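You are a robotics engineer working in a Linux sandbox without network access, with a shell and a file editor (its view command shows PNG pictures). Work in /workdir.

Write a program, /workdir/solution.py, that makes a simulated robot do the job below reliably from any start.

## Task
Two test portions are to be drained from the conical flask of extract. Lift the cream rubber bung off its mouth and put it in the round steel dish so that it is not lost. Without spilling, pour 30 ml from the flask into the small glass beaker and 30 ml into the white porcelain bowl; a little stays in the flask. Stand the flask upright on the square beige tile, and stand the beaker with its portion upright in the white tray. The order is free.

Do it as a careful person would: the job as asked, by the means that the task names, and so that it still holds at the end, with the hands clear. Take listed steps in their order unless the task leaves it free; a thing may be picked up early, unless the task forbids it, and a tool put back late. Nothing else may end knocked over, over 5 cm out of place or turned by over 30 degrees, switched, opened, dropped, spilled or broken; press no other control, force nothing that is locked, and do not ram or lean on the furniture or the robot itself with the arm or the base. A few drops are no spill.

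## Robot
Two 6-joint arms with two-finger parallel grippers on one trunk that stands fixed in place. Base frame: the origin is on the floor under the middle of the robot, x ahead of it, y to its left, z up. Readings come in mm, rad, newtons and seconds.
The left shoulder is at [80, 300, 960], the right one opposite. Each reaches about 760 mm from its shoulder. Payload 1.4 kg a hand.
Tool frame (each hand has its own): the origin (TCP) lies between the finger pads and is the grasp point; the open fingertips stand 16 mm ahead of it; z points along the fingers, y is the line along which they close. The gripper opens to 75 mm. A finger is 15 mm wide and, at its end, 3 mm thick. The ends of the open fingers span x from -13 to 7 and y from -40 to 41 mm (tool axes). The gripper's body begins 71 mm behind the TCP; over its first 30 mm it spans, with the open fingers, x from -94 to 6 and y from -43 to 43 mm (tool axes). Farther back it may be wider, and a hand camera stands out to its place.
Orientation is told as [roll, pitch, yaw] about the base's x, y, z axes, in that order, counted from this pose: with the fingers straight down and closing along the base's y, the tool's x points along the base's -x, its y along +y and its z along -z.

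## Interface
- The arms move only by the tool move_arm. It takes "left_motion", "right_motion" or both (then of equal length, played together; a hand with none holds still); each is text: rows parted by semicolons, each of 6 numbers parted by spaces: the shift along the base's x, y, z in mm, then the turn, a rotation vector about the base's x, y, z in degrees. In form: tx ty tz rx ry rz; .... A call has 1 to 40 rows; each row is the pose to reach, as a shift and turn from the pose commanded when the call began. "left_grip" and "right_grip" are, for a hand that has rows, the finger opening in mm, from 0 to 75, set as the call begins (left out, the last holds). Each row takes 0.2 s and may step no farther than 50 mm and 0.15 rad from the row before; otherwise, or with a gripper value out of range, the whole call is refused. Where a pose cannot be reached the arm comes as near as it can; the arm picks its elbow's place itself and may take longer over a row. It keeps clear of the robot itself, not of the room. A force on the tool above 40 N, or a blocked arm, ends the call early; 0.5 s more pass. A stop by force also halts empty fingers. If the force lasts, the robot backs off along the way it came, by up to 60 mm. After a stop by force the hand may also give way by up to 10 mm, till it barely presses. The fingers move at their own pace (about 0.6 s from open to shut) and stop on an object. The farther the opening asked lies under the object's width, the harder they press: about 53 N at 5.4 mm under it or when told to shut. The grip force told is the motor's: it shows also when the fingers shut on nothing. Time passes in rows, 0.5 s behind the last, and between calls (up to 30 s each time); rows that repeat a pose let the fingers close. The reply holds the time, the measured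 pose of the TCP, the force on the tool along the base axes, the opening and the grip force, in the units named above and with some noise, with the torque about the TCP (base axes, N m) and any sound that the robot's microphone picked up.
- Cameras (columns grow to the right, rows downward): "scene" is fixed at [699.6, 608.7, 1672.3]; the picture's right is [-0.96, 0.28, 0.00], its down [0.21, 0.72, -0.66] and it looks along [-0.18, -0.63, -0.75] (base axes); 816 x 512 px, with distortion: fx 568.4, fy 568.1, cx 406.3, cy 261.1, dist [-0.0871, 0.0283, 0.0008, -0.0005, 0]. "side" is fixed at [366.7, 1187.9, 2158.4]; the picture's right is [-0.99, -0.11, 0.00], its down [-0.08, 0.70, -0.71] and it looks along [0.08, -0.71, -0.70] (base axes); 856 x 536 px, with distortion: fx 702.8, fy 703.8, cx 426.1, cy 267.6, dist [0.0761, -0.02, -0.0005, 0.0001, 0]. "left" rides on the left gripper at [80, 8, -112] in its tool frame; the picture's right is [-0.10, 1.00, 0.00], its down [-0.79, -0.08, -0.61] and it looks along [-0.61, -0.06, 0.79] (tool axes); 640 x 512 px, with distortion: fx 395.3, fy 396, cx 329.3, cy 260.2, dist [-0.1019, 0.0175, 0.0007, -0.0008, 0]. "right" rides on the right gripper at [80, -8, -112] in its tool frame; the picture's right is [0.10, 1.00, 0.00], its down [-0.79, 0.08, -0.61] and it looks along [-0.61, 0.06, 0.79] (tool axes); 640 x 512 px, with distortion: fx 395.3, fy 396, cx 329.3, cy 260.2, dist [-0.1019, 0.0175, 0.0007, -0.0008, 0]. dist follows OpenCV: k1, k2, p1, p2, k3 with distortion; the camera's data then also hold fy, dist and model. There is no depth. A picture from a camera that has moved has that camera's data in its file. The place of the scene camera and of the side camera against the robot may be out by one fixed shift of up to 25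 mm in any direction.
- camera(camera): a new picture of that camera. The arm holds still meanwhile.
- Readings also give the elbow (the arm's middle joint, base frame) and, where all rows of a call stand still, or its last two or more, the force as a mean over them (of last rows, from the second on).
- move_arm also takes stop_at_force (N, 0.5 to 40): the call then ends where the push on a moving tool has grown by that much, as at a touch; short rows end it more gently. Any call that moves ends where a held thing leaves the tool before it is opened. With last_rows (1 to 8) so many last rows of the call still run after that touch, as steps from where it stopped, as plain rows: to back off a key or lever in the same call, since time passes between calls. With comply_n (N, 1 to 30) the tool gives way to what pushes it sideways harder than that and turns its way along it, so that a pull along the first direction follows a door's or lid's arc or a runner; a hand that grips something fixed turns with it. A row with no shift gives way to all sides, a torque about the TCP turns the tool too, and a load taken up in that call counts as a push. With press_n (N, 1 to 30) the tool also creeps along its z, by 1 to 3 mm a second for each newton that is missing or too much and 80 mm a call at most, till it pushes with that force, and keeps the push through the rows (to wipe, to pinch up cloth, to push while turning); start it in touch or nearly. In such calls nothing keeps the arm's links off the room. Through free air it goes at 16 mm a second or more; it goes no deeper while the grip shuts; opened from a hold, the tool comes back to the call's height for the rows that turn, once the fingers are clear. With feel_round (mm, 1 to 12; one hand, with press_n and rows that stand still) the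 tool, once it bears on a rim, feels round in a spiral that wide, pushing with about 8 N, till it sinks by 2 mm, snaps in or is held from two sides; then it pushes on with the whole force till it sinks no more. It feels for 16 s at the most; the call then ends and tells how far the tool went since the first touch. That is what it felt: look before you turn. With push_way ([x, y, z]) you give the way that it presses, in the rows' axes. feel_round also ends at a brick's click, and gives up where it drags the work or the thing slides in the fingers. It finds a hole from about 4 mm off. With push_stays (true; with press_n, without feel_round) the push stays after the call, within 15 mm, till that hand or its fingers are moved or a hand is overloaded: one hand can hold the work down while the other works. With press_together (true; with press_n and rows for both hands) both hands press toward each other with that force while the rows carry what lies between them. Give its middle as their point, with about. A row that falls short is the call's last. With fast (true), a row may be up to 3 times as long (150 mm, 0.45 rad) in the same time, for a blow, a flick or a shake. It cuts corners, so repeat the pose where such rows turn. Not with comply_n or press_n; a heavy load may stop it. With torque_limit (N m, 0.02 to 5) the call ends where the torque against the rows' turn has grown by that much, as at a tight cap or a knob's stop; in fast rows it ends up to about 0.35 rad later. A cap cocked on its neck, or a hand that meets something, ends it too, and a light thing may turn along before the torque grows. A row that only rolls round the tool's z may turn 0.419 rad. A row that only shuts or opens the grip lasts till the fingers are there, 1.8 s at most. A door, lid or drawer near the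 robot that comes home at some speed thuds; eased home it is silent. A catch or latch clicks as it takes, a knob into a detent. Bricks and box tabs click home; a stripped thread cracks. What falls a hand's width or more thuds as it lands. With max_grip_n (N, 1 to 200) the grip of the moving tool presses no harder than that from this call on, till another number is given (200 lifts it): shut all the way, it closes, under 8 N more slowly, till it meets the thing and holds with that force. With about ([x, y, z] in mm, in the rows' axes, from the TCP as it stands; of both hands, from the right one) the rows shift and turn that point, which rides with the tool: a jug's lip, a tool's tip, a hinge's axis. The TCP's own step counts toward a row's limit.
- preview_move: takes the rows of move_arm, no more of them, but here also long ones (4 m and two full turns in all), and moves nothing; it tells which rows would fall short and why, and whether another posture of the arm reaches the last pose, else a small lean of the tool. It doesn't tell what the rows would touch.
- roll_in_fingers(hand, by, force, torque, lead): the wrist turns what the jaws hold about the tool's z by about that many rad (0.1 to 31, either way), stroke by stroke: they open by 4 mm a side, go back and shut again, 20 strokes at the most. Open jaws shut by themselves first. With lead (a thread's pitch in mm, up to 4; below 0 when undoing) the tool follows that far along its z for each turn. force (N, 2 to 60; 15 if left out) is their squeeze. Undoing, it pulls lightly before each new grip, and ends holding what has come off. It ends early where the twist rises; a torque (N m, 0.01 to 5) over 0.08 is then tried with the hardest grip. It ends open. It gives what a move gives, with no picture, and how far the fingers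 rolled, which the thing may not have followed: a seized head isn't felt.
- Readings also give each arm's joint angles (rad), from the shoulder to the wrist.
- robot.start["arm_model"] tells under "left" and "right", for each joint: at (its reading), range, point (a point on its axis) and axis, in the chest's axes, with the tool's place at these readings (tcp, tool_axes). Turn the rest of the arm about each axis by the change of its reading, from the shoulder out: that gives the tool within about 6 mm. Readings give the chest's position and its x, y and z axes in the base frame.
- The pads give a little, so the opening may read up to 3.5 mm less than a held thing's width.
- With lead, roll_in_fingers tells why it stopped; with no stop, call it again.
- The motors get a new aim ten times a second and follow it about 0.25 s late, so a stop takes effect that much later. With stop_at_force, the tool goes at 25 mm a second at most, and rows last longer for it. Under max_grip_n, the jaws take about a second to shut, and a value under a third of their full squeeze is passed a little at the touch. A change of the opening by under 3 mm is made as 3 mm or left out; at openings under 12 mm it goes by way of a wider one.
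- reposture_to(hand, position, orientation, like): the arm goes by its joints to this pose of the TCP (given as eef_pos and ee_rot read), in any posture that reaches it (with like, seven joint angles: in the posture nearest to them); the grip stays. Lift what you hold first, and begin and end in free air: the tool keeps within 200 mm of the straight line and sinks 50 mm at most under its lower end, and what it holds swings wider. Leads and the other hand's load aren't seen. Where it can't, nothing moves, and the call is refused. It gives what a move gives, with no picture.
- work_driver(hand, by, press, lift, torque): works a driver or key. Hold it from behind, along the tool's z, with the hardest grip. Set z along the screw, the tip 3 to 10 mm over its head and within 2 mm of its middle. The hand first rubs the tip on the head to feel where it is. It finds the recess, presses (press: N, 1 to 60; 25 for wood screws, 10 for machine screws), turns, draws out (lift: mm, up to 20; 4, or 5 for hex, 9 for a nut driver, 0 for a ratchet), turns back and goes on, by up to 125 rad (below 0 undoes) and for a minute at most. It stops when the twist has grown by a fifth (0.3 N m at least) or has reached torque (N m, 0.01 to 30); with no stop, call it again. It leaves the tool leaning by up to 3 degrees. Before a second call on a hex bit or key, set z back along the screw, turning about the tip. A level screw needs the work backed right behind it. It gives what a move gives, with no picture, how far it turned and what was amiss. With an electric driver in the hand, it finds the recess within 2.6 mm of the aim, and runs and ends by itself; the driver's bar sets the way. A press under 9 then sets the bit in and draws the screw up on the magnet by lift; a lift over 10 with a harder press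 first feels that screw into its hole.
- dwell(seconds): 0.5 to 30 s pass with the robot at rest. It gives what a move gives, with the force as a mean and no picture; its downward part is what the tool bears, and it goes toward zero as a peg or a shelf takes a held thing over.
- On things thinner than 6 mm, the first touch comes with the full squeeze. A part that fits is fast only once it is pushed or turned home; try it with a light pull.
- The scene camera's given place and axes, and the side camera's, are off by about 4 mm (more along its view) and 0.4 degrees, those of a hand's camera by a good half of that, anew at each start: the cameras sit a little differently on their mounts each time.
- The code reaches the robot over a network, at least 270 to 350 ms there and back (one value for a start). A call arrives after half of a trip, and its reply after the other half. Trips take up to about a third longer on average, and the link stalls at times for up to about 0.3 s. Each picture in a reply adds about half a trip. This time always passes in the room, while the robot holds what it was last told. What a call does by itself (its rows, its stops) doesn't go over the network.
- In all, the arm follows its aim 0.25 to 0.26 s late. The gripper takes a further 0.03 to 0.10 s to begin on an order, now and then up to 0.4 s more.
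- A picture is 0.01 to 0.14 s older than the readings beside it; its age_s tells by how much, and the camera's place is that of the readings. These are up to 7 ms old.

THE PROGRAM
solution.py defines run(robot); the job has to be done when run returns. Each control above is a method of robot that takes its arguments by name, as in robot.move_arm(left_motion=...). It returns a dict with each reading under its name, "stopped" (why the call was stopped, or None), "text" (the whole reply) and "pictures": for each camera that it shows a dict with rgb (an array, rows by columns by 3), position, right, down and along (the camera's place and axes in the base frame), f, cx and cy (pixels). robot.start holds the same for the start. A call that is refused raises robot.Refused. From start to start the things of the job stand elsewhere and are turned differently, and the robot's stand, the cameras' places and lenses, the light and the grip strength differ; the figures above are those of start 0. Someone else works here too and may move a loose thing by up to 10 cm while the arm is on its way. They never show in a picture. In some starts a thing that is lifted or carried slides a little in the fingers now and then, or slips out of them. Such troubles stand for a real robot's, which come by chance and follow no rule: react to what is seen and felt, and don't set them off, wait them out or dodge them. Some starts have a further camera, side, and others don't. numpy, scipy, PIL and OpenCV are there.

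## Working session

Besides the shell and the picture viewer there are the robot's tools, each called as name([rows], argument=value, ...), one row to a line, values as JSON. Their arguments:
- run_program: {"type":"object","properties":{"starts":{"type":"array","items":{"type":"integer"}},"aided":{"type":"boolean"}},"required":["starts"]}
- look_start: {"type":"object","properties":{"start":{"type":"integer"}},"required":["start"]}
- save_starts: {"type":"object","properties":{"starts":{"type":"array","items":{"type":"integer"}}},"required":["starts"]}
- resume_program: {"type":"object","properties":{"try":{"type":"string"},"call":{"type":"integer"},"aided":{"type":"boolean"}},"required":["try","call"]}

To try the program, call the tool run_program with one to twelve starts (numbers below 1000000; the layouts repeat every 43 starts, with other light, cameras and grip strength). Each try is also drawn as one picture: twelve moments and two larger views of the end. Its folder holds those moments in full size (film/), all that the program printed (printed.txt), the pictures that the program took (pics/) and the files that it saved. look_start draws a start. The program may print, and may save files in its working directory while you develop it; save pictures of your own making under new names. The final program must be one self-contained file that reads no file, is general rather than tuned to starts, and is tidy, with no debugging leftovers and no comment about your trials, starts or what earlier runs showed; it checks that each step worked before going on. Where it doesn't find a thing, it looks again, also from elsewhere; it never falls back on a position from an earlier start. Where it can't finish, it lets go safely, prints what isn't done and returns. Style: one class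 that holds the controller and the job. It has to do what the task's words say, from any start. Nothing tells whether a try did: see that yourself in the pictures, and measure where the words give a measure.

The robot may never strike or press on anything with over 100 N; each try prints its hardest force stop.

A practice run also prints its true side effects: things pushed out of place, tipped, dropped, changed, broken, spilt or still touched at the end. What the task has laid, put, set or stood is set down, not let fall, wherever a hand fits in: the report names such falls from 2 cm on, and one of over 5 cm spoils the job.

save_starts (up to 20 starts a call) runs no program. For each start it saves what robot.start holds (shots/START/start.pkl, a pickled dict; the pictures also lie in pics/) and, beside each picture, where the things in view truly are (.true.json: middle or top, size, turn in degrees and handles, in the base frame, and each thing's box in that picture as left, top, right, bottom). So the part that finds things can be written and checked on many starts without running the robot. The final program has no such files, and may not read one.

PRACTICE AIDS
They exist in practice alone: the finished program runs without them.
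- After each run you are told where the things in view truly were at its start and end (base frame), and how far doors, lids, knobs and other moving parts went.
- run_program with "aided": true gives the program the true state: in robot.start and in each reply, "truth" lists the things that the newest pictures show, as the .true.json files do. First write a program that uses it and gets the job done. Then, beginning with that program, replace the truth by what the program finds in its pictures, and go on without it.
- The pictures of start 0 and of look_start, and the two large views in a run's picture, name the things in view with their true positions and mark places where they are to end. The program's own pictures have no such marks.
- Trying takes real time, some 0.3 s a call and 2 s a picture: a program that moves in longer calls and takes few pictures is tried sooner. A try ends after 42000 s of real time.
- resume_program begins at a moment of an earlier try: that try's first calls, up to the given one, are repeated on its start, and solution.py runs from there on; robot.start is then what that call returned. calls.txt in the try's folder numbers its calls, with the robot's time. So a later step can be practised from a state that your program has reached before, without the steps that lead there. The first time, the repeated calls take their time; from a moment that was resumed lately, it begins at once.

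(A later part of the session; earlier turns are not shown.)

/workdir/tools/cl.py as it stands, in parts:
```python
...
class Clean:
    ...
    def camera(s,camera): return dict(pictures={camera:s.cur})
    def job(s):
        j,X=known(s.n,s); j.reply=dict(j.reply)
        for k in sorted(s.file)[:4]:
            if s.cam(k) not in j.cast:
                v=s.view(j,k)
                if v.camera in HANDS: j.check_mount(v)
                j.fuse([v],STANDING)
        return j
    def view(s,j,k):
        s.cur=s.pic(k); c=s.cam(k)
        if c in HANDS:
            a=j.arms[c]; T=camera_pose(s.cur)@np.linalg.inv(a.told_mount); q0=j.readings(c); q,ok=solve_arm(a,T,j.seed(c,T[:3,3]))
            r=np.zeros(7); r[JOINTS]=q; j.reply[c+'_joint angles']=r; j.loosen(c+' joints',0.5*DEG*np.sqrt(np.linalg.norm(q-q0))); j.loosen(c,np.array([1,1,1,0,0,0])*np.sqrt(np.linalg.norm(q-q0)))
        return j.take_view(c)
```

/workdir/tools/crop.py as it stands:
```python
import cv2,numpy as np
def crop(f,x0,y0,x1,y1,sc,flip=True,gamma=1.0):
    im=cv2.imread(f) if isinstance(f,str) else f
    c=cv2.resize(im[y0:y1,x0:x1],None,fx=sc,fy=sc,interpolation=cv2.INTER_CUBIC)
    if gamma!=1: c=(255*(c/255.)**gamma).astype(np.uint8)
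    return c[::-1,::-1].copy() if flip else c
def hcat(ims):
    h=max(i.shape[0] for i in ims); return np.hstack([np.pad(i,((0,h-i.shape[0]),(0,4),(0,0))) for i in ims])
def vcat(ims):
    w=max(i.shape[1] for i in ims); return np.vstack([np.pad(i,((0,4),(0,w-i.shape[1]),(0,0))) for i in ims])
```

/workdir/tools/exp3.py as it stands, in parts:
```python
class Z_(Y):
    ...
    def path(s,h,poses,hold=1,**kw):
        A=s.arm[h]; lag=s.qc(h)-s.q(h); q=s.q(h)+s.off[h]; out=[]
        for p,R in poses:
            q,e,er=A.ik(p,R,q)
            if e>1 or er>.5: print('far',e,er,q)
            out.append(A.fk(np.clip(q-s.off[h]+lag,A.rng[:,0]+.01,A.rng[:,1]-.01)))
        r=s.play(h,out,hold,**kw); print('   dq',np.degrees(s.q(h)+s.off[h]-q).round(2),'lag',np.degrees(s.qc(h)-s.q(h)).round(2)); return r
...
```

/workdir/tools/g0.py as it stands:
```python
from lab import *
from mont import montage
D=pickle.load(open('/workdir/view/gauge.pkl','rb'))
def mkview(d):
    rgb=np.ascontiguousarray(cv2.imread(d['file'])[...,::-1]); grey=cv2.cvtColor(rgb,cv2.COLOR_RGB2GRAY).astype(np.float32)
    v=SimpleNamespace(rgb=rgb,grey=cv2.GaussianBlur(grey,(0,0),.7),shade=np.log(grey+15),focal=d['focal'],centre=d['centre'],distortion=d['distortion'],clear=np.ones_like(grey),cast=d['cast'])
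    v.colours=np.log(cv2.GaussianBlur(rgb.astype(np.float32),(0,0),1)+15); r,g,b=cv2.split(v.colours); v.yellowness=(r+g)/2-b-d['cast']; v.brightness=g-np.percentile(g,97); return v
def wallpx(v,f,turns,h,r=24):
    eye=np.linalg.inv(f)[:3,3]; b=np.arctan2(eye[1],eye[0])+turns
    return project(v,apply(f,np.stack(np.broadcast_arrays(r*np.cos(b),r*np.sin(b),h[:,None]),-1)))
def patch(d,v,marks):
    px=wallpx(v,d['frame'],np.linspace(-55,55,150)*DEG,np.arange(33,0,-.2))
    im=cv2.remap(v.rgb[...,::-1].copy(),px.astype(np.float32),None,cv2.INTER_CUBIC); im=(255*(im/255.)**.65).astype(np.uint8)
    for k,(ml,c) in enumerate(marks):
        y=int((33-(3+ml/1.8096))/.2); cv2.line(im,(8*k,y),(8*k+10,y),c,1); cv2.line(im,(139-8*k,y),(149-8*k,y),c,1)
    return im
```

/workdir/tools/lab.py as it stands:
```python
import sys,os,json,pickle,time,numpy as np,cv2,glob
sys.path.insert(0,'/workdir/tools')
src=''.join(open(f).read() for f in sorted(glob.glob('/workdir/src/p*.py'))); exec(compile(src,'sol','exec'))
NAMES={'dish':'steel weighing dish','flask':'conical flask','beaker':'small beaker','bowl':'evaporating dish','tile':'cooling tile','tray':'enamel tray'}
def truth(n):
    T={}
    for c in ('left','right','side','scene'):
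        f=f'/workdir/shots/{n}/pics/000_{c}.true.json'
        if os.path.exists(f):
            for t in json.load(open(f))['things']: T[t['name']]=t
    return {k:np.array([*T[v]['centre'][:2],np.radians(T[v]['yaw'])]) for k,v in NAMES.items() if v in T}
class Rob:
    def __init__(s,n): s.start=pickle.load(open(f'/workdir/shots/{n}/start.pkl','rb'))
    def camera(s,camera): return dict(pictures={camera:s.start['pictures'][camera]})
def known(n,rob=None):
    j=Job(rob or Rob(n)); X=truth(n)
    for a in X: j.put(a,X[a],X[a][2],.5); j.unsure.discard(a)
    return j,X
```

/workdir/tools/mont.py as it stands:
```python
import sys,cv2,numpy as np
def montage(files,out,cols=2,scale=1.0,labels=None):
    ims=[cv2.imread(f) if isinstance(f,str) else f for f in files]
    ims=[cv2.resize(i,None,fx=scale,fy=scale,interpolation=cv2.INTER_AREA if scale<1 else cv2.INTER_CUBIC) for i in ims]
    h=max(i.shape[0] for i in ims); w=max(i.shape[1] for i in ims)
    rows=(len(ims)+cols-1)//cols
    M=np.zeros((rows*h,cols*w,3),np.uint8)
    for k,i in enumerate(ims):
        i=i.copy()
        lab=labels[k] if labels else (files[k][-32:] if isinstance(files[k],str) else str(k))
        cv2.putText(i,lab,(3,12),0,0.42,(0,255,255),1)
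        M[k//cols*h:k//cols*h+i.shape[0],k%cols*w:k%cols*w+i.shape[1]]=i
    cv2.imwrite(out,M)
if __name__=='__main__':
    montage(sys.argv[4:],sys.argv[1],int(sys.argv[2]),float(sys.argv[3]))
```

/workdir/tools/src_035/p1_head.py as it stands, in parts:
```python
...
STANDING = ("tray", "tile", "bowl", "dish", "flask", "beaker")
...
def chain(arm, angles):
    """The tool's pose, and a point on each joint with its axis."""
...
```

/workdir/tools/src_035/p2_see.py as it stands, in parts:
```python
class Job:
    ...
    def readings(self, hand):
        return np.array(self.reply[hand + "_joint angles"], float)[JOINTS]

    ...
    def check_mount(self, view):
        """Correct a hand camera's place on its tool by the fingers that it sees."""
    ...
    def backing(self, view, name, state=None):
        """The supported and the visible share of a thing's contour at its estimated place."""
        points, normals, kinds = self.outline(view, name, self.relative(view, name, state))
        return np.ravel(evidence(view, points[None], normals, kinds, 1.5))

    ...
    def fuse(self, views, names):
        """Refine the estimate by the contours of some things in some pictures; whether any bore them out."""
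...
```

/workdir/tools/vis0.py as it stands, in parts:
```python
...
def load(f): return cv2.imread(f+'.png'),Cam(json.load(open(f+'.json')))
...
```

View /workdir/view/a.png

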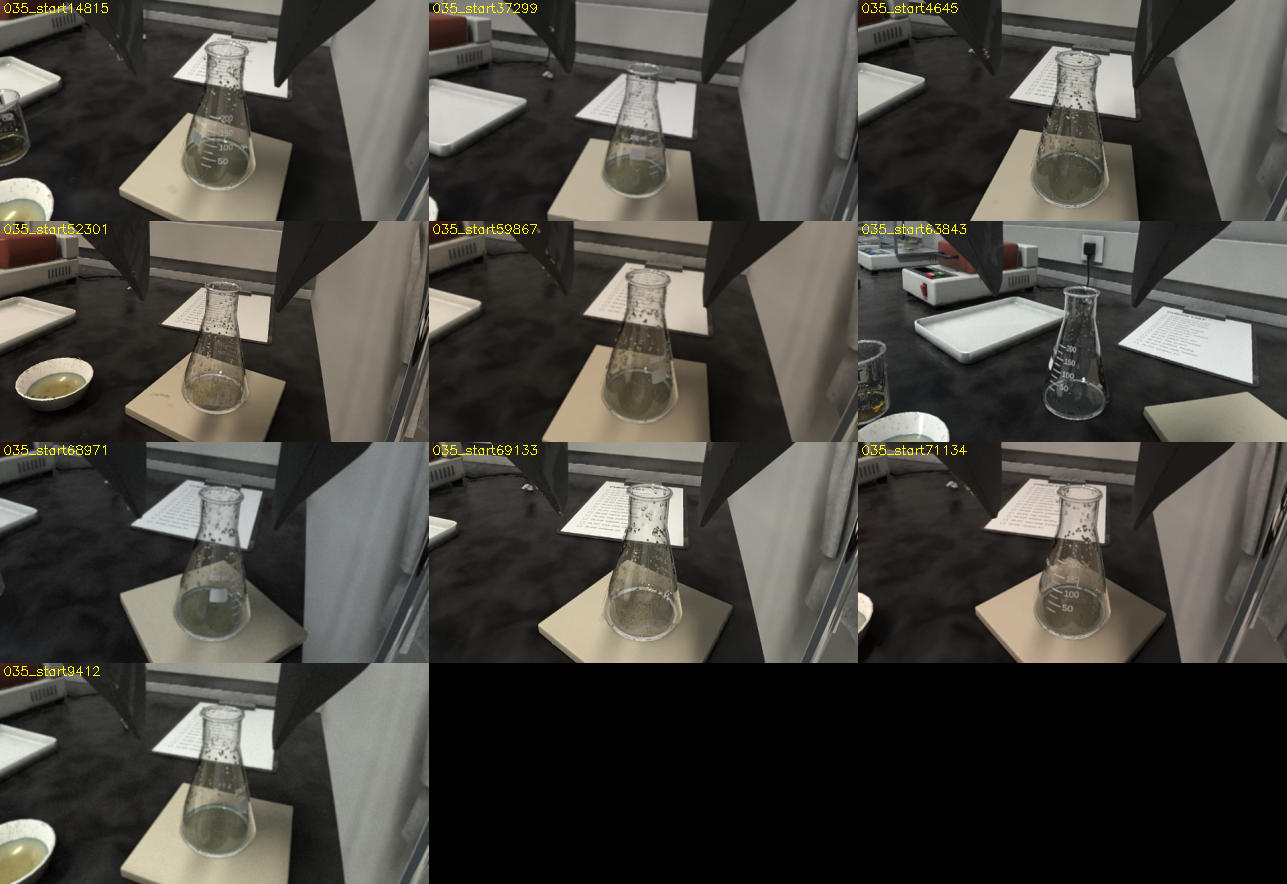

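```bash
cd /workdir/tools && export OMP_NUM_THREADS=1 OPENBLAS_NUM_THREADS=1 && cat > h39.py <<'EOF'
from g0 import *
D=pickle.load(open('/workdir/view/gauge%s.pkl'%sys.argv[1],'rb'))
ims=[];labs=[]
for w in sys.argv[3:]:
    for d in [d for d in D if d['name']==sys.argv[1]+'_start'+w and d['ves']==sys.argv[2]][::3]:
        im=cv2.imread(d['file'])[40:300,130:560][::-1,::-1]; im=(255*(im/255.)**.75).astype(np.uint8)
        ims.append(im.copy()); labs.append('%s %s %.0f'%(d['ves'],d['tag'],d['old']))
montage(ims,'/workdir/view/a.png',3,1,labs)
EOF
python h39.py 035 bowl 69133; sed -n 1,140p ../src/p1_head.py
```

```text
"""Drain two 30 ml portions from a conical flask with a two-armed robot.

Lengths are in mm and poses are 4 x 4 matrices in the base frame. One Kalman filter holds the
places of the things together with the errors of the cameras and of the arms' joint readings;
every picture refines it by fitting the things' contours.
"""
from itertools import islice
from types import SimpleNamespace

import cv2
import numpy as np
from scipy.spatial.distance import cdist

UP = np.array([0.0, 0.0, 1.0])
HANDS = ("left", "right")
JOINTS = [0, 1, 3, 4, 5, 6]
DEG = np.pi / 180

# The bench: height of its top, and the part of it where the job's things are looked for.
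BENCH = 788.0
WORK_AREA = ((430, 880), (-440, 480))

# Each thing as a stack of (half width, height), the widest first; all but two are round.
BULK = {
    "tray": [(90, 22)],
    "tile": [(75, 12)],
    "bowl": [(43, 33)],
    "dish": [(43, 34)],
    "flask": [(41, 45), (33, 75), (26, 105), (20, 138)],
    "beaker": [(28, 72)],
    "bung": [(20, 26)],
}
STANDING = ("tray", "tile", "bowl", "dish", "flask", "beaker")
HALF_SIDES = {"tray": (129.8, 89.8), "tile": (74.8, 74.8)}
FLASK_HEIGHT, BUNG_HEIGHT, LIP_RADIUS = 138.0, 26.0, 16.5
# How high over the bench a thing stands on each support.
FLOORS = {None: 0.0, "tile": 12.0, "tray": 3.0, "dish": 2.0, "flask": FLASK_HEIGHT}
GOALS = {"bung": "dish", "flask": "tile", "beaker": "tray"}
# The share of its contour that must show for a thing to count as seen; much looks a little like a bung,
# and any pale patch a little like the bowl.
SEEN = {"bung": 0.66, "bowl": 0.55, "dish": 0.45, "tile": 0.45, "tray": 0.45, "flask": 0.38, "beaker": 0.38}
# With less than this share showing, or when it is seen farther off than this, a thing is no longer where it was.
GONE, ASTRAY = 0.15, 12.0

# How a thing is taken: the squeeze (N), its weight (N), and the holds, the best
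# first: height of the tool's point, how far that stops short of the axis, dip of the fingers.
GRASPS = {
    "bung": SimpleNamespace(force=20, weight=0.3,
                            holds=((18, 2, 24), (18, 2, 34), (18, 3, 14), (25, 0, 72), (25, 0, 55))),
    "flask": SimpleNamespace(force=200, weight=2.05,
                             holds=((108, 5, 18), (108, 5, 26), (108, 5, 34), (109, 6, 10), (116, 8, 3),
                                    (114, 11.5, 5))),
    "beaker": SimpleNamespace(force=25, weight=0.5,
                              holds=((46, 0, 42), (46, 0, 52), (54, 0, 35), (46, 0, 62), (58, 3, 28))),
}

# The portion (ml), and the inside of the two vessels as (height, radius).
PORTION = 30.0
INSIDES = {
    "beaker": [(2.3, 24.5), (32, 24.5)],
    "bowl": [(4.2, 22.7), (5, 24.1), (9, 27.6), (13, 30.2), (18, 33), (25, 36.3), (32, 39.3)],
}
# The heights at which a level is looked for.
LEVELS = np.arange(2, 31, 0.25)
# How steeply a camera looks down on a vessel to read its level, and how far the flask is tipped
# to the side of the fingers, the best first (degrees).
WATCH_ANGLES = {"beaker": (38, 34, 43, 30), "bowl": (48, 54, 42, 36, 30)}
POUR_SIDES = (40, 50, 60, 70, -45, -57, -68)
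# How far before a vessel's middle the flask's lip is held, as the stream leaves it in an arc, how high
# over the rim at the least, and how far flask and hand keep off the rim.
SETBACK = {"beaker": 13.0, "bowl": 19.0}
LEAST_FALL, RIM_GAP = 6.5, 4.0
# Tilts that the flask passes on its way to a pour.
WAY_TILTS = np.array([0, 15, 27, 42, 60, 78, 89]) * DEG
# The tilt at which the flask begins to run, and the ml that each further radian frees; for each
# pour, the tilt that it is planned up to and the greatest that it may take.
FIRST_TILT, YIELD = 88 * DEG, 6.0 / DEG
LAST_TILT = {"beaker": 98.5 * DEG, "bowl": 104 * DEG}
MOST_TILT = {"beaker": 103 * DEG, "bowl": 108 * DEG}
# The share of what a step frees that is still to drip, or is hidden by ripples, when the vessel is next read.
UNSEEN = {"beaker": 0.0, "bowl": 0.6}

# Kinds of contour: bright inside and dark outside, a thin bright line, an edge of either sense;
# then the tints that the inside and the surroundings of a thing may have.
STEP, LINE, EDGE, WHITE, BEIGE, AMBER, YELLOW, STEEL, DARK, PALE = range(10)

# The arm: stiffness (N mm / rad) and friction (as an angle of lag) of its joints.
STIFFNESS = np.array([80e3, 80e3, 80e3, 10e3, 10e3, 10e3])
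FRICTION = np.array([0.18, 0.65, 0.5, 0.4, 0.32, 0.3]) * DEG
# The elbow stays bent by this much (rad), lest it snap through.
LEAST_BEND = 0.38
# What a plan leaves to spare of each joint's range, more so for a pour, and the gap that the arms keep between them.
SLACK = np.array([0.02, 0.02, 0.12, 0.02, 0.02, 0.02])
POUR_SLACK = np.array([0.02, 0.02, 0.19, 0.02, 0.02, 0.02])
ARM_GAP = 35.0
# With less than this opening, the fingers hold nothing.
SHUT = 15.0
# Corners of a finger (tool x, distance from its pad, tool z).
FINGER = np.array([[4, 0, 17], [-7, 0, 16], [-7, 3, 16], [3, 8, -7], [-22, 0, 0], [-22, 6, 0],
                   [-36, 0, -19], [-36, 12, -19], [4, 16, -30], [-52, 0, -43], [-52, 20, -43],
                   [5, 25, -52], [4, 25, -65], [4, 0, -62], [-30, 25, -62], [-65, 25, -62],
                   [-65, 0, -62]], float)
# The outer and the inner edge of a finger as its camera sees them.
FINGER_EDGES = (np.array([[6.1, 21.1, -44.9], [5.9, 7.4, -11.4], [5.9, 2.9, 13.6]]),
                np.array([[-7.7, 0, 12.9], [-15.6, 0, 4.5], [-20.6, 0, -2.7], [-38.7, 0, -32.7]]))
# The rest of the hand, with its camera, as balls (tool x, y, z, radius).
HAND_BALLS = np.array([[x, y, -84, 15] for x in (-8, -44, -80) for y in (-36, 0, 36)]
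                      + [[-43, 0, z, 34] for z in (-120, -150, -180)]
                      + [[80, 0, -116, 25], [50, 0, -125, 10], [20, 0, -135, 10]], float)


# ---------------------------------------------------------------- geometry

def rotation(vector):
    return cv2.Rodrigues(np.asarray(vector, float))[0]


def rotation_vector(matrix):
    return cv2.Rodrigues(np.ascontiguousarray(matrix[:3, :3]))[0].ravel()


def pose(position=(0, 0, 0), turn=(0, 0, 0)):
    """A pose from a position and a rotation vector or matrix."""
    result = np.eye(4)
    result[:3, :3] = turn if np.ndim(turn) == 2 else rotation(turn)
    result[:3, 3] = position
    return result


def apply(frame, points):
    return points @ frame[:3, :3].T + frame[:3, 3]


def shifted(frame, shift):
    return pose(shift) @ frame


def backed(frame, distance):
    """A tool pose drawn back along its fingers."""
    return frame @ pose([0, 0, -distance])
```

View /workdir/view/a.png

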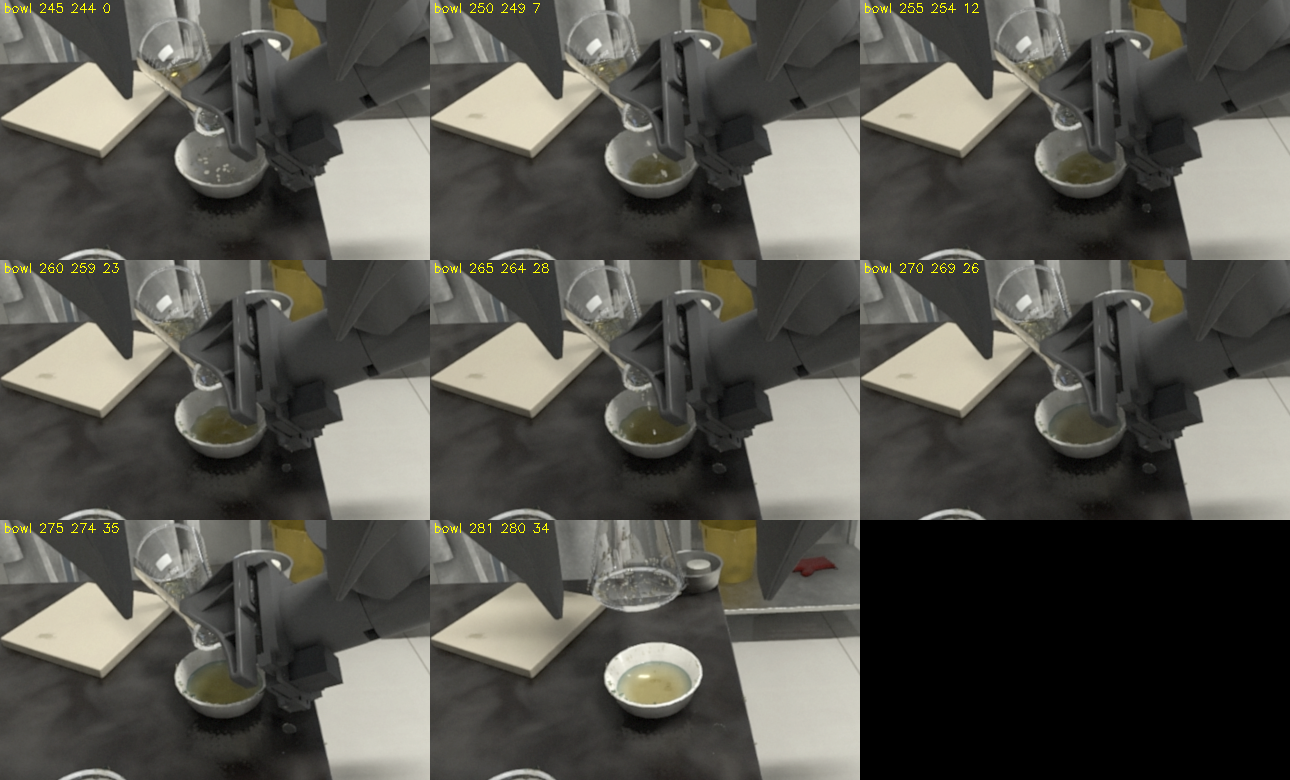

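```bash
cd /workdir && sed -n 62,112p runs/035_start69133/calls.txt | cut -c1-210; cat src/p3_move.py | sed -n 1,124p
```

```text
62 108.0 s move_arm
63 108.3 s camera
64 108.8 s camera
65 109.3 s camera
66 112.1 s move_arm
67 112.4 s camera
68 112.9 s camera
69 113.4 s camera
70 115.5 s move_arm
71 117.2 s move_arm
72 119.0 s move_arm
73 122.6 s move_arm
74 127.9 s move_arm
75 128.2 s camera
76 128.7 s camera
77 129.2 s camera
78 129.6 s camera
79 135.6 s move_arm
80 135.8 s camera
81 136.4 s camera
82 136.9 s camera
83 140.7 s move_arm
84 141.0 s camera
85 141.5 s camera
86 142.1 s camera
87 145.6 s move_arm
88 145.9 s camera
89 146.4 s camera
90 146.9 s camera
91 149.7 s move_arm
92 150.0 s camera
93 150.5 s camera
94 151.0 s camera
95 152.9 s move_arm
96 154.6 s move_arm
97 156.2 s move_arm
98 160.0 s move_arm
99 165.2 s move_arm
100 165.5 s camera
101 166.0 s camera
102 166.5 s camera
103 167.0 s camera
104 172.7 s move_arm
105 173.0 s camera
106 173.4 s camera
107 173.9 s camera
108 177.8 s move_arm
109 178.1 s camera
110 178.6 s camera
111 179.1 s camera
112 182.7 s move_arm

    # ------------------------------------------------------------ moving

    def solve(self, hand, goal, seed=None, slack=0.0):
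        """True joint angles that put the tool at goal with room left for the joints' lag, or None."""
        arm = self.arms[hand]
        angles, reached = solve_arm(arm, goal @ np.linalg.inv(self.offset(hand)),
                                    self.angles(hand) if seed is None else seed)
        read = angles - self.state[self.slot[hand + " joints"]]
        told = read + self.sag(hand, angles, arm.weight)
        low, high = arm.limits.T
        inside = all(((value > low + slack) & (value < high - slack)).all() for value in (angles, read, told))
        return angles if reached and inside else None

    def solve_all(self, hand, goals, seed=None, slack=0.0):
        """The joint path through a row of poses, or None."""
        path = []
        for goal in goals:
            seed = self.solve(hand, goal, seed, slack)
            if seed is None:
                return None
            path.append(seed)
        return path

    def sag(self, hand, angles, weight):
        """How far the joints give under the weight (N) of what the hand holds."""
        arm = self.arms[hand]
        if not weight or not arm.held:
            return np.zeros(6)
        tool, points, axes = chain(arm, angles)
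        centre = apply(tool @ self.in_hand(arm.held), UP * 0.33 * BULK[arm.held][-1][1])
        return (np.cross(centre - points, UP * weight) * axes).sum(1) / STIFFNESS

    def swept(self, hand, path, carried=None):
        """Balls that cover the arm and its load, (name, grip), along a joint path."""
        name = self.arms[hand].held
        name, grip = carried or (name, name and self.in_hand(name))
        balls = []
        for angles in path:
            tool, points, _ = chain(self.arms[hand], angles)
            tool = tool @ self.offset(hand)
            balls += [moved_balls(tool, hand_balls(held_width(name, grip) if name else 75)), link_balls(points)]
            if name:
                balls.append(moved_balls(tool @ grip, thing_balls(name)))
        return np.vstack(balls)

    def room(self, hand, path, ignore=(), carried=None):
        """The least distance from the arm and its load to anything else, along a joint path."""
        name = carried[0] if carried else self.arms[hand].held
        balls = self.swept(hand, path, carried)
        distances = [np.inf if "bench" in ignore else (balls[:, 2] - balls[:, 3]).min() - self.bench()]
        for other in self.anchor:
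            if other != name and other not in ignore and not self.holder(other):
                topped = other == "flask" and self.capped
                distances.append(ball_distance(other, self.where(other), balls, topped * BUNG_HEIGHT))
        if "arm" not in ignore:
            other = HANDS[hand == "left"]
            distances.append(apart(balls, self.swept(other, [self.angles(other)])) - ARM_GAP)
        return min(distances)

    def send(self, hand, aims, **options):
        """Have an arm's motors follow a row of joint angles, as the readings count them."""
        arm = self.arms[hand]
        for first in range(0, len(aims), 40):
            origin, part = chain(arm, arm.aim)[0], aims[first:first + 40]
            rows = [gap(chain(arm, aim)[0], origin) / [1, 1, 1, DEG, DEG, DEG] for aim in part]
            before = self.readings(hand)
            self.reply = self.robot.move_arm(
                **{hand + "_motion": ";".join(" ".join(f"{value:.3f}" for value in row) for row in rows)}, **options)
            self.loosen(hand + " joints", 0.3 * DEG * np.sqrt(np.linalg.norm(self.readings(hand) - before)))
            self.loosen(hand, np.array([1, 1, 1, 0, 0, 0]) * np.sqrt(np.linalg.norm(self.readings(hand) - before)))
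            short = self.reply["stopped"] or any("out of reach" in key for key in self.reply)
            arm.aim = self.readings(hand) if short else part[-1]
            if short and "now the measured" not in self.reply["text"]:
                arm.aim = arm.aim + self.sag(hand, self.angles(hand), arm.weight)
            if arm.held and (self.opening(hand) < SHUT or "left the tool" in str(self.reply["stopped"])):
                name = arm.held
                self.release(hand, None)
                self.unsure.add(name)
                raise InterruptedError(f"the {name} slipped out of the fingers")
            if short:
                return False
        return True

    def release(self, hand, support):
        """Take in that a hand's thing now stands on a support, right under where it was held."""
        arm = self.arms[hand]
        self.support[arm.held] = support
        self.put(arm.held, self.where(arm.held)[:3, 3], 0, 3)
        arm.held, arm.weight = None, 0.0

    def follow(self, hand, path, weight=None, rest=2, **options):
        """Go through true joint angles, aiming ahead for the load and the friction; whether the tool got there.

        With weight, the load that the arm is to bear changes to that on the way.
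        """
        arm, last = self.arms[hand], self.angles(hand)
        error = last - self.readings(hand)
        excess = arm.aim - self.readings(hand) - self.sag(hand, last, arm.weight)
        play = np.clip(excess, -FRICTION, FRICTION)
        bias = excess - play
        weights = np.linspace(arm.weight, arm.weight if weight is None else weight, len(path) + 1)[1:]
        aims = []
        for angles, load in zip(path, weights):
            play = np.clip(play + 3 * (angles - last), -FRICTION, FRICTION)
            bias = bias * np.exp(-np.abs(angles - last).max() / 0.5)
            aim = angles - error + self.sag(hand, angles, load) + play + bias
            aims.append(np.clip(aim, *(arm.limits + [-0.025, 0.025]).T))
            last = angles
        arm.weight = weights[-1]
        sent = self.send(hand, aims + aims[-1:] * rest, **options)
        return sent and np.linalg.norm(gap(chain(arm, last)[0], chain(arm, self.angles(hand))[0])[:3]) < 25

    def run_path(self, hand, path, speed=None, **options):
        """Follow a joint path at a pace that suits what the hand holds."""
        speed = speed or (14 if self.arms[hand].held else 26)
        return self.follow(hand, paced(self.arms[hand], [self.angles(hand)] + list(path), speed), **options)

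    def straight(self, hand, goal, speed=8, **options):
        """Go the short way to a pose nearby."""
        path = self.solve_all(hand, swing(self.arms[hand].points[0], self.tool(hand), goal))
        return path is not None and self.run_path(hand, path, speed, **options)

    def settle(self, hand, goal, within=1.5):
```

```bash
cd /workdir/tools && export OMP_NUM_THREADS=1 OPENBLAS_NUM_THREADS=1 && cat > h40.py <<'EOF'
from cl import *
run,n,cam,a,b=sys.argv[1],int(sys.argv[2]),sys.argv[3],int(sys.argv[4]),int(sys.argv[5])
c=Clean(run,n); j=c.job(); ims=[];labs=[]
np.set_printoptions(suppress=True,linewidth=200)
print(j.arms[cam].limits.T.round(2))
for k in sorted(c.file):
    if a<=k<=b and c.cam(k)==cam:
        v=c.view(j,k); T=chain(j.arms[cam],j.readings(cam))[0]
        print(k,T[:3,3].round(1),'dip %.1f head %.1f roll %.1f'%(np.degrees(-np.arcsin(T[2,2])),np.degrees(np.arctan2(T[1,2],T[0,2])),np.degrees(np.arcsin(T[2,1]))),j.readings(cam).round(3))
        ims.append(v.rgb[...,::-1][0:400][::-1,::-1].copy()); labs.append(str(k))
montage(ims,'/workdir/view/a.png',4,.5,labs)
EOF
python h40.py 035 69133 right 52 122
```

```text
[[-2.55 -1.51  0.38 -1.51  0.06 -2.03]
 [ 2.99  2.03  3.02  1.51  3.08  2.03]]
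57 [538.8 -33.9 963.3] dip 53.6 head 30.1 roll 0.4 [ 0.504  0.695  1.036  0.775  1.558 -0.005]
61 [633.9   2.2 966.9] dip 27.5 head 29.5 roll -0.7 [ 0.479  0.779  1.155  0.117  1.54  -0.03 ]
65 [670.8  15.  935.6] dip 27.3 head 29.2 roll -0.8 [ 0.47   1.002  0.878  0.169  1.535 -0.033]
69 [687.4  22.6 933.2] dip 27.2 head 29.1 roll -0.7 [ 0.469  1.14   0.624  0.281  1.536 -0.031]
78 [ 329.4 -288.8 1021.6] dip 53.5 head 22.7 roll 1.1 [-0.069 -0.382  2.04   0.899  1.3   -0.352]
82 [538.6 -38.6 970.3] dip 53.8 head 30.0 roll 0.3 [ 0.496  0.69   1.015  0.805  1.555 -0.013]
86 [633.2  -2.2 958.6] dip 18.1 head 29.5 roll -1.2 [ 0.471  0.717  1.433 -0.263  1.529 -0.035]
90 [672.   15.3 936.1] dip 17.7 head 29.0 roll -1.3 [ 0.47   0.921  1.164 -0.205  1.536 -0.034]
94 [690.4  24.5 928.4] dip 18.0 head 29.0 roll -0.8 [ 0.469  1.035  0.977 -0.127  1.535 -0.027]
103 [ 327.6 -287.  1015.5] dip 55.0 head 24.2 roll 1.9 [-0.063 -0.364  2.043  0.909  1.3   -0.35 ]
107 [541.9 -36.4 971.8] dip 53.7 head 30.5 roll 0.5 [ 0.495  0.71   0.976  0.822  1.549 -0.016]
111 [635.4  -1.5 958.6] dip 18.3 head 29.6 roll -1.0 [ 0.47   0.727  1.413 -0.249  1.527 -0.032]
115 [670.9  19.2 933.1] dip 18.1 head 29.4 roll -1.2 [ 0.475  0.931  1.154 -0.198  1.535 -0.034]
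119 [687.2  30.3 929.5] dip 18.0 head 29.5 roll -0.5 [ 0.478  1.033  0.975 -0.122  1.535 -0.022]
```

View /workdir/view/a.png

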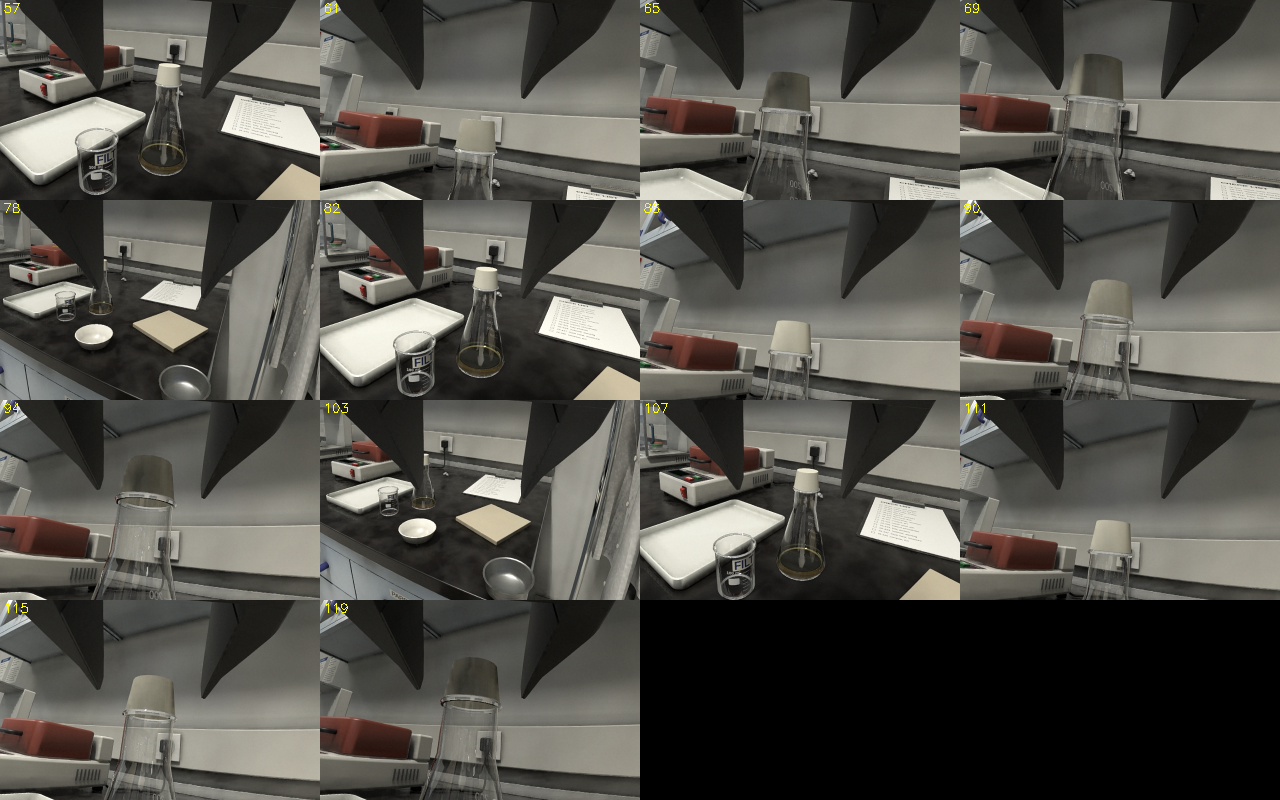

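```bash
cd /workdir/tools && export OMP_NUM_THREADS=1 OPENBLAS_NUM_THREADS=1 && cat lab.py | head -70; sed -n 168,207p ../src/p3_move.py; ls ../shots | wc -l
```

```text
import sys,os,json,pickle,time,numpy as np,cv2,glob
sys.path.insert(0,'/workdir/tools')
src=''.join(open(f).read() for f in sorted(glob.glob('/workdir/src/p*.py'))); exec(compile(src,'sol','exec'))
NAMES={'dish':'steel weighing dish','flask':'conical flask','beaker':'small beaker','bowl':'evaporating dish','tile':'cooling tile','tray':'enamel tray'}
def truth(n):
    T={}
    for c in ('left','right','side','scene'):
        f=f'/workdir/shots/{n}/pics/000_{c}.true.json'
        if os.path.exists(f):
            for t in json.load(open(f))['things']: T[t['name']]=t
    return {k:np.array([*T[v]['centre'][:2],np.radians(T[v]['yaw'])]) for k,v in NAMES.items() if v in T}
class Rob:
    def __init__(s,n): s.start=pickle.load(open(f'/workdir/shots/{n}/start.pkl','rb'))
    def camera(s,camera): return dict(pictures={camera:s.start['pictures'][camera]})
def known(n,rob=None):
    j=Job(rob or Rob(n)); X=truth(n)
    for a in X: j.put(a,X[a],X[a][2],.5); j.unsure.discard(a)
    return j,X

    def heading(self, hand, point):
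        """The direction from an arm's first joint to a point."""
        return np.arctan2(*(np.asarray(point)[1::-1] - self.arms[hand].points[0][1::-1]))

    def rest_pose(self, hand):
        """Drawn back from the bench, with the hand's camera on the things."""
        side = 1 if hand == "left" else -1
        return pose([330, 285 * side, self.bench() + 235], pointing(-20 * DEG * side, 52 * DEG))

    def withdraw(self, hand):
        """Take an arm out of the way; with a load, back over where that stood."""
        arm, goal = self.arms[hand], self.rest_pose(hand)
        if arm.held:
            goal = self.lifted(arm.origin[1] @ np.linalg.inv(self.in_hand(arm.held)))
        return np.linalg.norm(gap(goal, self.tool(hand))[:3]) < 20 or self.travel(hand, goal)

    def vantage(self, hand, point, distance, elevation, turn=0.0):
        """The pose from which a hand's camera has a point in the clear part of its picture."""
        heading = self.heading(hand, point) + turn
        axes = pointing(heading, elevation + 19 * DEG)
        return pose(point - distance * pointing(heading, elevation)[:, 2] - axes @ self.arms[hand].mount[:3, 3], axes)

    def survey(self):
        """Draw the arms back and find all the things, looking from further places if need be."""
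        for hand in HANDS:
            self.withdraw(hand)
        views = [self.take_view(camera) for camera in self.fixed + list(HANDS)]
        for view in views[-2:]:
            self.check_mount(view)
        self.discover(views)
        for turn, dip in ((15, 62), (-25, 62), (0, 42), (-35, 45)):
            if not self.unsure:
                break
            for hand, side in zip(HANDS, (1, -1)):
                frame = self.rest_pose(hand)
                self.travel(hand, pose(frame[:3, 3], pointing((turn - 20) * DEG * side, dip * DEG)))
            self.discover([self.take_view(camera) for camera in self.fixed + list(HANDS)])
        if self.unsure:
            raise RuntimeError("could not find the " + " and the ".join(sorted(self.unsure)))
98
```

```bash
cd /workdir/tools && export OMP_NUM_THREADS=1 OPENBLAS_NUM_THREADS=1 && cat > h41.py <<'EOF'
from cl import *
# after the survey: each camera's backing of each thing
rows=[]
for d in sorted(sum([glob.glob(f'/workdir/runs/{r}_*') for r in sys.argv[1:]],[])):
    run,n=os.path.basename(d).split('_start'); n=int(n)
    if not os.path.exists(f'/workdir/shots/{n}'): continue
    try: c=Clean(run,n)
    except AssertionError: continue
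    j,X=known(n,c); j.reply=dict(j.reply); ks=sorted(c.file)[:len(j.fixed)+2]
    for k in ks[-2:]: c.view(j,k)
    V=[c.view(j,k) for k in ks]
    for v in V[-2:]: j.check_mount(v)
    for v in V+V: j.fuse([v],[a for a in STANDING if a in X])
    print(run,str(n).rjust(5),str(n%43).rjust(2),' | '.join(v.camera[:2]+' '+' '.join('%3.0f/%3.0f'%tuple(100*j.backing(v,a)) for a in STANDING if a in X) for v in V[:-2]),flush=True)
EOF
(python h41.py 029 031 > /tmp/a.txt &  python h41.py 033 035 > /tmp/b.txt; wait); cat /tmp/a.txt /tmp/b.txt; grep -n "def evidence" -A42 ../src/p1_head.py
```

```text
029 10613 35 sc  25/100  87/ 95 100/100  63/100  68/100  62/100 | si  81/100  67/100 100/100  69/100  81/100  85/100
029 13192 34 sc  36/100  81/100  82/100  64/100  87/100  87/100 | si  87/100  92/100  84/100  54/100  86/100  84/100
029 13519 17 sc  76/100  93/100 100/100  82/100  71/100  67/100 | si  83/100  94/100 100/100  84/100  84/100  93/100
029 14957 36 sc  63/100  81/100  70/100  63/100  67/100  67/100 | si  93/100  89/100  85/100  59/100  73/100  82/100
029 20583 29 sc  88/ 93  79/100 100/100  59/100  82/100  92/100 | si  73/100  37/ 83  45/100  44/100  86/100  89/100
029 24494 27 sc  96/100  85/100  89/100  68/100  88/100  76/100 | si  88/100  86/100  91/100  50/100  83/100  74/100
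029 27499 22 sc  90/100 100/100  99/100  58/100  92/100  67/100 | si  94/100  98/100 100/100  61/100  93/100  78/100
029 38793  7 sc  48/ 84  87/100 100/100  67/100  85/100  91/100 | si  42/100  34/ 84 100/100  66/100  73/100  69/100
029 50021 12 sc 100/100 100/100 100/100  73/100  81/100  87/100 | si  95/100  97/100 100/100  56/100  93/100  68/100
029 60220 20 sc  61/100  94/100  82/100  76/100  92/100  87/100 | si 100/100  90/100 100/100  89/100  82/100  66/100
029 68796 39 sc  81/ 93  86/100 100/100  60/100  74/100  98/100 | si  71/100  85/ 86  82/100  68/100  74/100  65/100
029 68854 11 sc  94/100  83/100  96/100  71/100  66/100  79/100 | si  87/100  74/ 95  94/100  72/100  71/100  67/100
031 12928 28 sc  93/100  91/100 100/100  73/100  89/100  80/100 | si  74/100  67/ 87  97/100  69/100  67/100  55/100
031  1650 16 sc  96/100  97/100 100/100  75/ 85  91/100  79/100 | si  94/100 100/100 100/100  71/100  85/100  91/100
031 20661 21 sc  93/100  89/100 100/100  50/100  73/100  84/100 | si  85/100  58/100  93/100  67/100  85/100  59/100
031 25292  8 sc  92/ 94  82/100 100/100  79/100  82/100  86/100 | si  94/100  97/100 100/100  88/100  93/100  69/100
031 27804 26 sc 100/100 100/100 100/100  88/100  71/100  74/100 | si  90/100  99/100 100/100  59/100  92/100  94/100
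031 43764 33 sc  59/ 84  98/100 100/100  59/100  92/100  92/100 | si  64/100  94/100 100/100  58/100  92/100  88/100
031 43849 32 sc  93/100  92/100 100/100  42/100  94/100  91/100 | si  67/100  64/100 100/100  42/100  46/100  74/100
031 44852  3 sc  92/100 100/100 100/100  42/ 54  93/100  64/100 | si 100/100  81/100 100/100  91/100  85/100  76/100
031  5523 19 sc  82/ 82  79/100 100/100  69/100  87/100  71/100 | si  92/100 100/100 100/100  91/100  93/100  70/100
031 66135  1 sc  90/100  98/100 100/100  38/ 49  92/100  70/100 | si  92/100  97/100 100/100  89/100  96/100  82/100
031 68874 31 sc 100/100  59/100  98/100  84/100  86/100  66/100 | si  99/100  85/100  99/100  84/100  74/100  60/100
031 83218 13 sc  94/100 100/100 100/100  85/100  79/100  84/100 | si  94/100  93/100 100/100  72/100  95/100  56/100
033 27276 14 sc  93/100  90/100 100/100  89/100  72/100  62/100 | si  80/100  82/100 100/100  75/100  90/100  87/100
033  3501 18 sc  83/ 84  86/100 100/100  75/100  88/100  95/100 | si  82/100  99/100 100/100  65/ 86  80/100  74/100
033  3707  9 sc  57/100  56/100  80/100  33/100  67/100  57/100 | si  93/100  86/100  86/100  48/100  80/100  78/100
033 39253 37 sc  68/ 68  79/100  84/100  77/100  85/100  85/100 | si  82/100  86/100 100/100  78/100  74/100  77/100
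033 65978 16 sc  82/ 82  86/100 100/100  51/100  86/100  94/100 | si  93/100 100/100 100/100  88/100  70/100  84/100
033 72551 10 sc  85/ 88 100/100 100/100  92/100  81/100  37/ 81 | si  81/100  87/100 100/100  74/100  80/100  79/100
033 72713  0 sc  94/100  89/100 100/100  46/100  86/100  71/100 | si  82/100  80/100 100/100  40/100  74/100  80/100
033 74679 31 sc  96/100  95/100  99/100  86/100  88/100  80/100 | si  98/100  37/100 100/100  85/100  87/100  79/100
033 74954  5 sc  73/100  73/ 85  74/100  77/100  93/100  50/100 | si  75/ 75  87/100  88/100  84/100  83/100  90/100
033  7755 15 sc  85/100  87/100 100/100  48/100  70/100  81/100 | si  92/100  89/100 100/100  49/100  78/100  78/100
033 80285  4 sc  82/100  78/100 100/100  56/100  83/100  84/100 | si  98/100  53/100 100/100  81/100  66/100  92/100
033 88352 30 sc  63/100 100/100  84/100  76/100  94/100  76/100 | si  61/100  74/100  87/100  82/100  91/100  92/100
035 14815 23 sc 100/100  98/100 100/100  91/100  87/100  69/100 | si  91/100  95/100 100/100  76/100  89/100  62/100
035 37299 18 sc  85/100 100/100 100/100  72/100  77/100  80/100 | si  90/100  91/100 100/100  86/100  74/100  82/100
035  4645  1 sc  97/100  90/100 100/100  68/100  73/100  55/100 | si  99/100  94/100 100/100  89/100  90/100  42/ 57
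035 52301 13 sc  88/100  74/100 100/100  65/100  89/100  92/100 | si  72/100  95/100 100/100  71/100  92/100  72/100
035 59867 11 sc  91/100  88/100 100/100  84/100  66/100  84/100 | si  87/100  87/100  96/100  74/100  73/100  89/100
035 63843 31 sc 100/100 100/100 100/100  87/100  87/100  69/100 | si 100/100   6/100  77/100  82/100  91/100  74/100
035 68971 42 sc  86/ 90  99/100  67/ 72  89/100  70/100  71/100 | si 100/100 100/100 100/100  86/100  92/100  86/100
035 69133 32 sc  98/100  84/100 100/100  71/100  66/100  45/100 | si  74/ 74  99/100 100/100  60/100  94/100  91/100
035 71134 12 sc  94/100  94/100  98/100  49/100  96/100  81/100 | si 100/100  97/100 100/100  75/ 99  83/100  69/100
035  9412 38 sc  95/100  89/100 100/100  82/100  76/100  46/100 | si  81/ 84 100/100 100/100  92/100  82/100  68/ 91
446:def evidence(view, points, normals, kinds, slack):
447-    """How well a picture bears out each of many placings of a contour, allowing slack mm of error.
448-
449-    Gives the supported share and the visible share of the contour. The support counts only as far
450-    as the edges and each of the tints agree.
451-    """
452-    scale = view.focal[0] / max(np.median(points[..., 2]), 60)
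453-    shade = cv2.GaussianBlur(view.shade, (0, 0), np.clip(0.5 * slack * scale, 0.5, 5))
454-    pixels = project(view, points)
455-    reach = normals * np.clip((slack + 1.5) * scale, 1.8, 30)
456-    inner, middle, outer = (sample(shade, pixels + k * reach) for k in (-1, 0, 1))
457-    step = (inner - outer) / 0.5
458-    line = (middle - np.maximum(inner, outer)) / 0.2
459-    response = np.where(kinds == STEP, step, np.where(kinds == LINE, line, np.maximum(np.abs(step), line)))
460-    response = np.clip(response, -0.2, 1)
461-    for kind in set(kinds[kinds >= WHITE]):
462-        response[:, kinds == kind] = sample(view.tints[kind - WHITE], pixels[:, kinds == kind])
463-    visible = sample(view.clear, pixels) * (points[..., 2] > 40)
464-    groups = np.array([np.maximum(kinds, EDGE) == kind for kind in set(np.maximum(kinds, EDGE))], float).T
465-    whole = (response * visible).sum(-1) / (visible.sum(-1) + 1e-6)
466-    weakest = (((response * visible) @ groups + whole[:, None]) / (visible @ groups + 1)).min(-1)
467-    return (whole + weakest) / 2 * visible.mean(-1), visible.mean(-1)
468-
469-
470-def edge_offsets(view, points, normals, kinds, reach):
471-    """For each contour point, how far along its normal the picture has the contour; nan for none."""
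472-    pixels = project(view, points)
473-    steps = np.arange(-reach, reach + 0.01, 0.5)
474-    tangents = np.c_[normals[:, 1], -normals[:, 0]]
475-
476-    def profile(extra):
477-        spots = pixels[:, None] + normals[:, None] * (steps + np.reshape(extra, (-1, 1)))[..., None]
478-        return sum(sample(view.grey, spots + k * tangents[:, None]) for k in (-1.2, 0, 1.2)) / 3
479-
480-    width = np.clip(1.8 * view.focal[0] / np.maximum(points[:, 2], 40), 1.5, 6)
481-    inner, outer = profile(-width), profile(width)
482-    line = profile(0) - (inner + outer) / 2 - np.abs(inner - outer) / 4
483-    step = profile(-0.8) - profile(0.8)
484-    response = np.where(kinds[:, None] == LINE, line, np.where(kinds[:, None] == STEP, step, np.abs(step)))
485-    before, peak, after = response[:, :-2], response[:, 1:-1], response[:, 2:]
486-    merit = ((peak >= before) & (peak > after) & (peak > 4)) * np.sqrt(np.abs(peak))
487-    merit *= np.exp(-(steps[1:-1] / reach) ** 2)
488-    best = np.arange(len(points)), merit.argmax(1)
```

```bash
cd /workdir && for d in shots/*; do [ -f $d/pics/000_side.png ] || echo "no side: $d"; done; ls runs | wc -l; for d in runs/*; do ls $d/pics 2>/dev/null | grep -q side || echo "run without side pictures: $d"; done; ls tools; grep -l "fixed *=" tools/*.py; cat tools/m1.py
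```

```text
174
run without side pictures: runs/003_start0
run without side pictures: runs/004_start0
run without side pictures: runs/005_start0
run without side pictures: runs/006_start0
run without side pictures: runs/007_start0
run without side pictures: runs/008_start15
run without side pictures: runs/008_start25
run without side pictures: runs/008_start27
run without side pictures: runs/008_start3
run without side pictures: runs/008_start31
run without side pictures: runs/008_start35
run without side pictures: runs/009_start15
run without side pictures: runs/009_start25
run without side pictures: runs/009_start27
run without side pictures: runs/009_start3
run without side pictures: runs/009_start31
run without side pictures: runs/009_start35
run without side pictures: runs/010_start0
run without side pictures: runs/010_start15
run without side pictures: runs/010_start18
run without side pictures: runs/010_start20
run without side pictures: runs/010_start24
run without side pictures: runs/010_start34
run without side pictures: runs/011_start0
run without side pictures: runs/011_start1
run without side pictures: runs/011_start15
run without side pictures: runs/011_start18
run without side pictures: runs/011_start20
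run without side pictures: runs/011_start27
run without side pictures: runs/011_start29
run without side pictures: runs/011_start3
run without side pictures: runs/013_start15
run without side pictures: runs/023_start29086
run without side pictures: runs/024_start69404
run without side pictures: runs/025_start42
run without side pictures: runs/026_start42
c1.py
c10.py
c11.py
c2.py
c3.py
c4.py
c5.py
c6.py
c9.py
cal1.py
cal2.py
cal3.py
cal_finger.py
cl.py
crop.py
dev.py
dog.py
e1.py
e_cal.py
e_grasp.py
ed.py
exp2.py
exp3.py
exp_base.py
fin.sh
fit0.py
g0.py
g1.py
g2.py
g3.py
g4.py
g5.py
g6.py
g7.py
g8.py
g9.py
h1.py
h10.py
h11.py
h12.py
h13.py
h14.py
h15.py
h16.py
h17.py
h18.py
h2.py
h20.py
h21.py
h22.py
h23.py
h24.py
h25.py
h26.py
h27.py
h28.py
h29.py
h3.py
h30.py
h31.py
h32.py
h33.py
h34.py
h35.py
h36.py
h37.py
h38.py
h39.py
h4.py
h40.py
h41.py
h5.py
h6.py
h7.py
h8.py
h9.py
k1.py
kin.py
lab.py
lay.py
lg.sh
list.py
m1.py
m10.py
m11.py
m12.py
m2.py
m3.py
m9.py
mk.sh
mock.py
mock0.py
mockrun.py
mont.py
q1.py
q10.py
q11.py
q12.py
q13.py
q14.py
q15.py
q2.py
q3.py
q4.py
q5.py
q6.py
q7.py
q8.py
q9.py
rec.py
replay.py
res.py
solution_031.py
solution_033.py
solution_035.py
src_012
src_015
src_016b
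src_017
src_019
src_021
src_027
src_029
src_031
src_033
src_035
sum.sh
t1.py
t2.py
t3.py
t4.py
t5.py
t_search.py
t_show.py
v1.py
v10.py
v11.py
v12.py
v13.py
v2.py
v3.py
v4.py
v5.py
v6.py
v7.py
v8.py
v9.py
vis0.py
x_cal.py
x_dump.py
x_e1.py
x_job.py
x_job019.py
x_meet.py
x_pour1.py
x_pour2.py
x_reach.py
tools/q10.py
tools/q8.py
tools/solution_031.py
tools/solution_033.py
tools/solution_035.py
from mock import *
for n in map(int,sys.argv[1:]):
    r=Mock(n); t0=time.time(); out=['%2d'%n]
    class J(blind(Job,n)):
        def carry(s,h,name,*a):
            p=s.spot(name); t=time.time(); Job.carry(s,h,name,*a); out.append('%s%s>%s'%(h[0].upper(),name[:2],s.support[name] or (s.spot(name)[:2].round().astype(int).tolist())))
        def close_in(s,h,name,way,m):
            if name=='flask': out.append(str(way[1]).replace(' ',''))
            return Job.close_in(s,h,name,way,m)
        def arrange(s):
            t=time.time(); Job.arrange(s); out.append('arr%ds'%(time.time()-t))
        def take_position(s,v,k):
            p=Job.take_position(s,v,k)
            if p is None: out.append(v+' NONE'); return p
            e=(s.tool('left')@s.arms['left'].mount)[:3,3]-s.spot(v)-UP*17
            out.append('%s(%d,%d,%d|d%d e%d f%.2f)'%(v[:2],round(p.side/DEG),round((p.heading-p.side-s.heading('right',s.spot(v)))/DEG),p.fall,np.linalg.norm(e),np.degrees(np.arcsin(e[2]/np.linalg.norm(e))),next(s.lookouts(p,s.in_hand('flask')),[9])[0])); return p
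    j=J(r)
    import io,contextlib; f=io.StringIO()
    with contextlib.redirect_stdout(f): j.work()
    print(*out,f.getvalue().replace('\n',' '),'sim %d real %d'%(r.t,time.time()-t0),flush=True)
```

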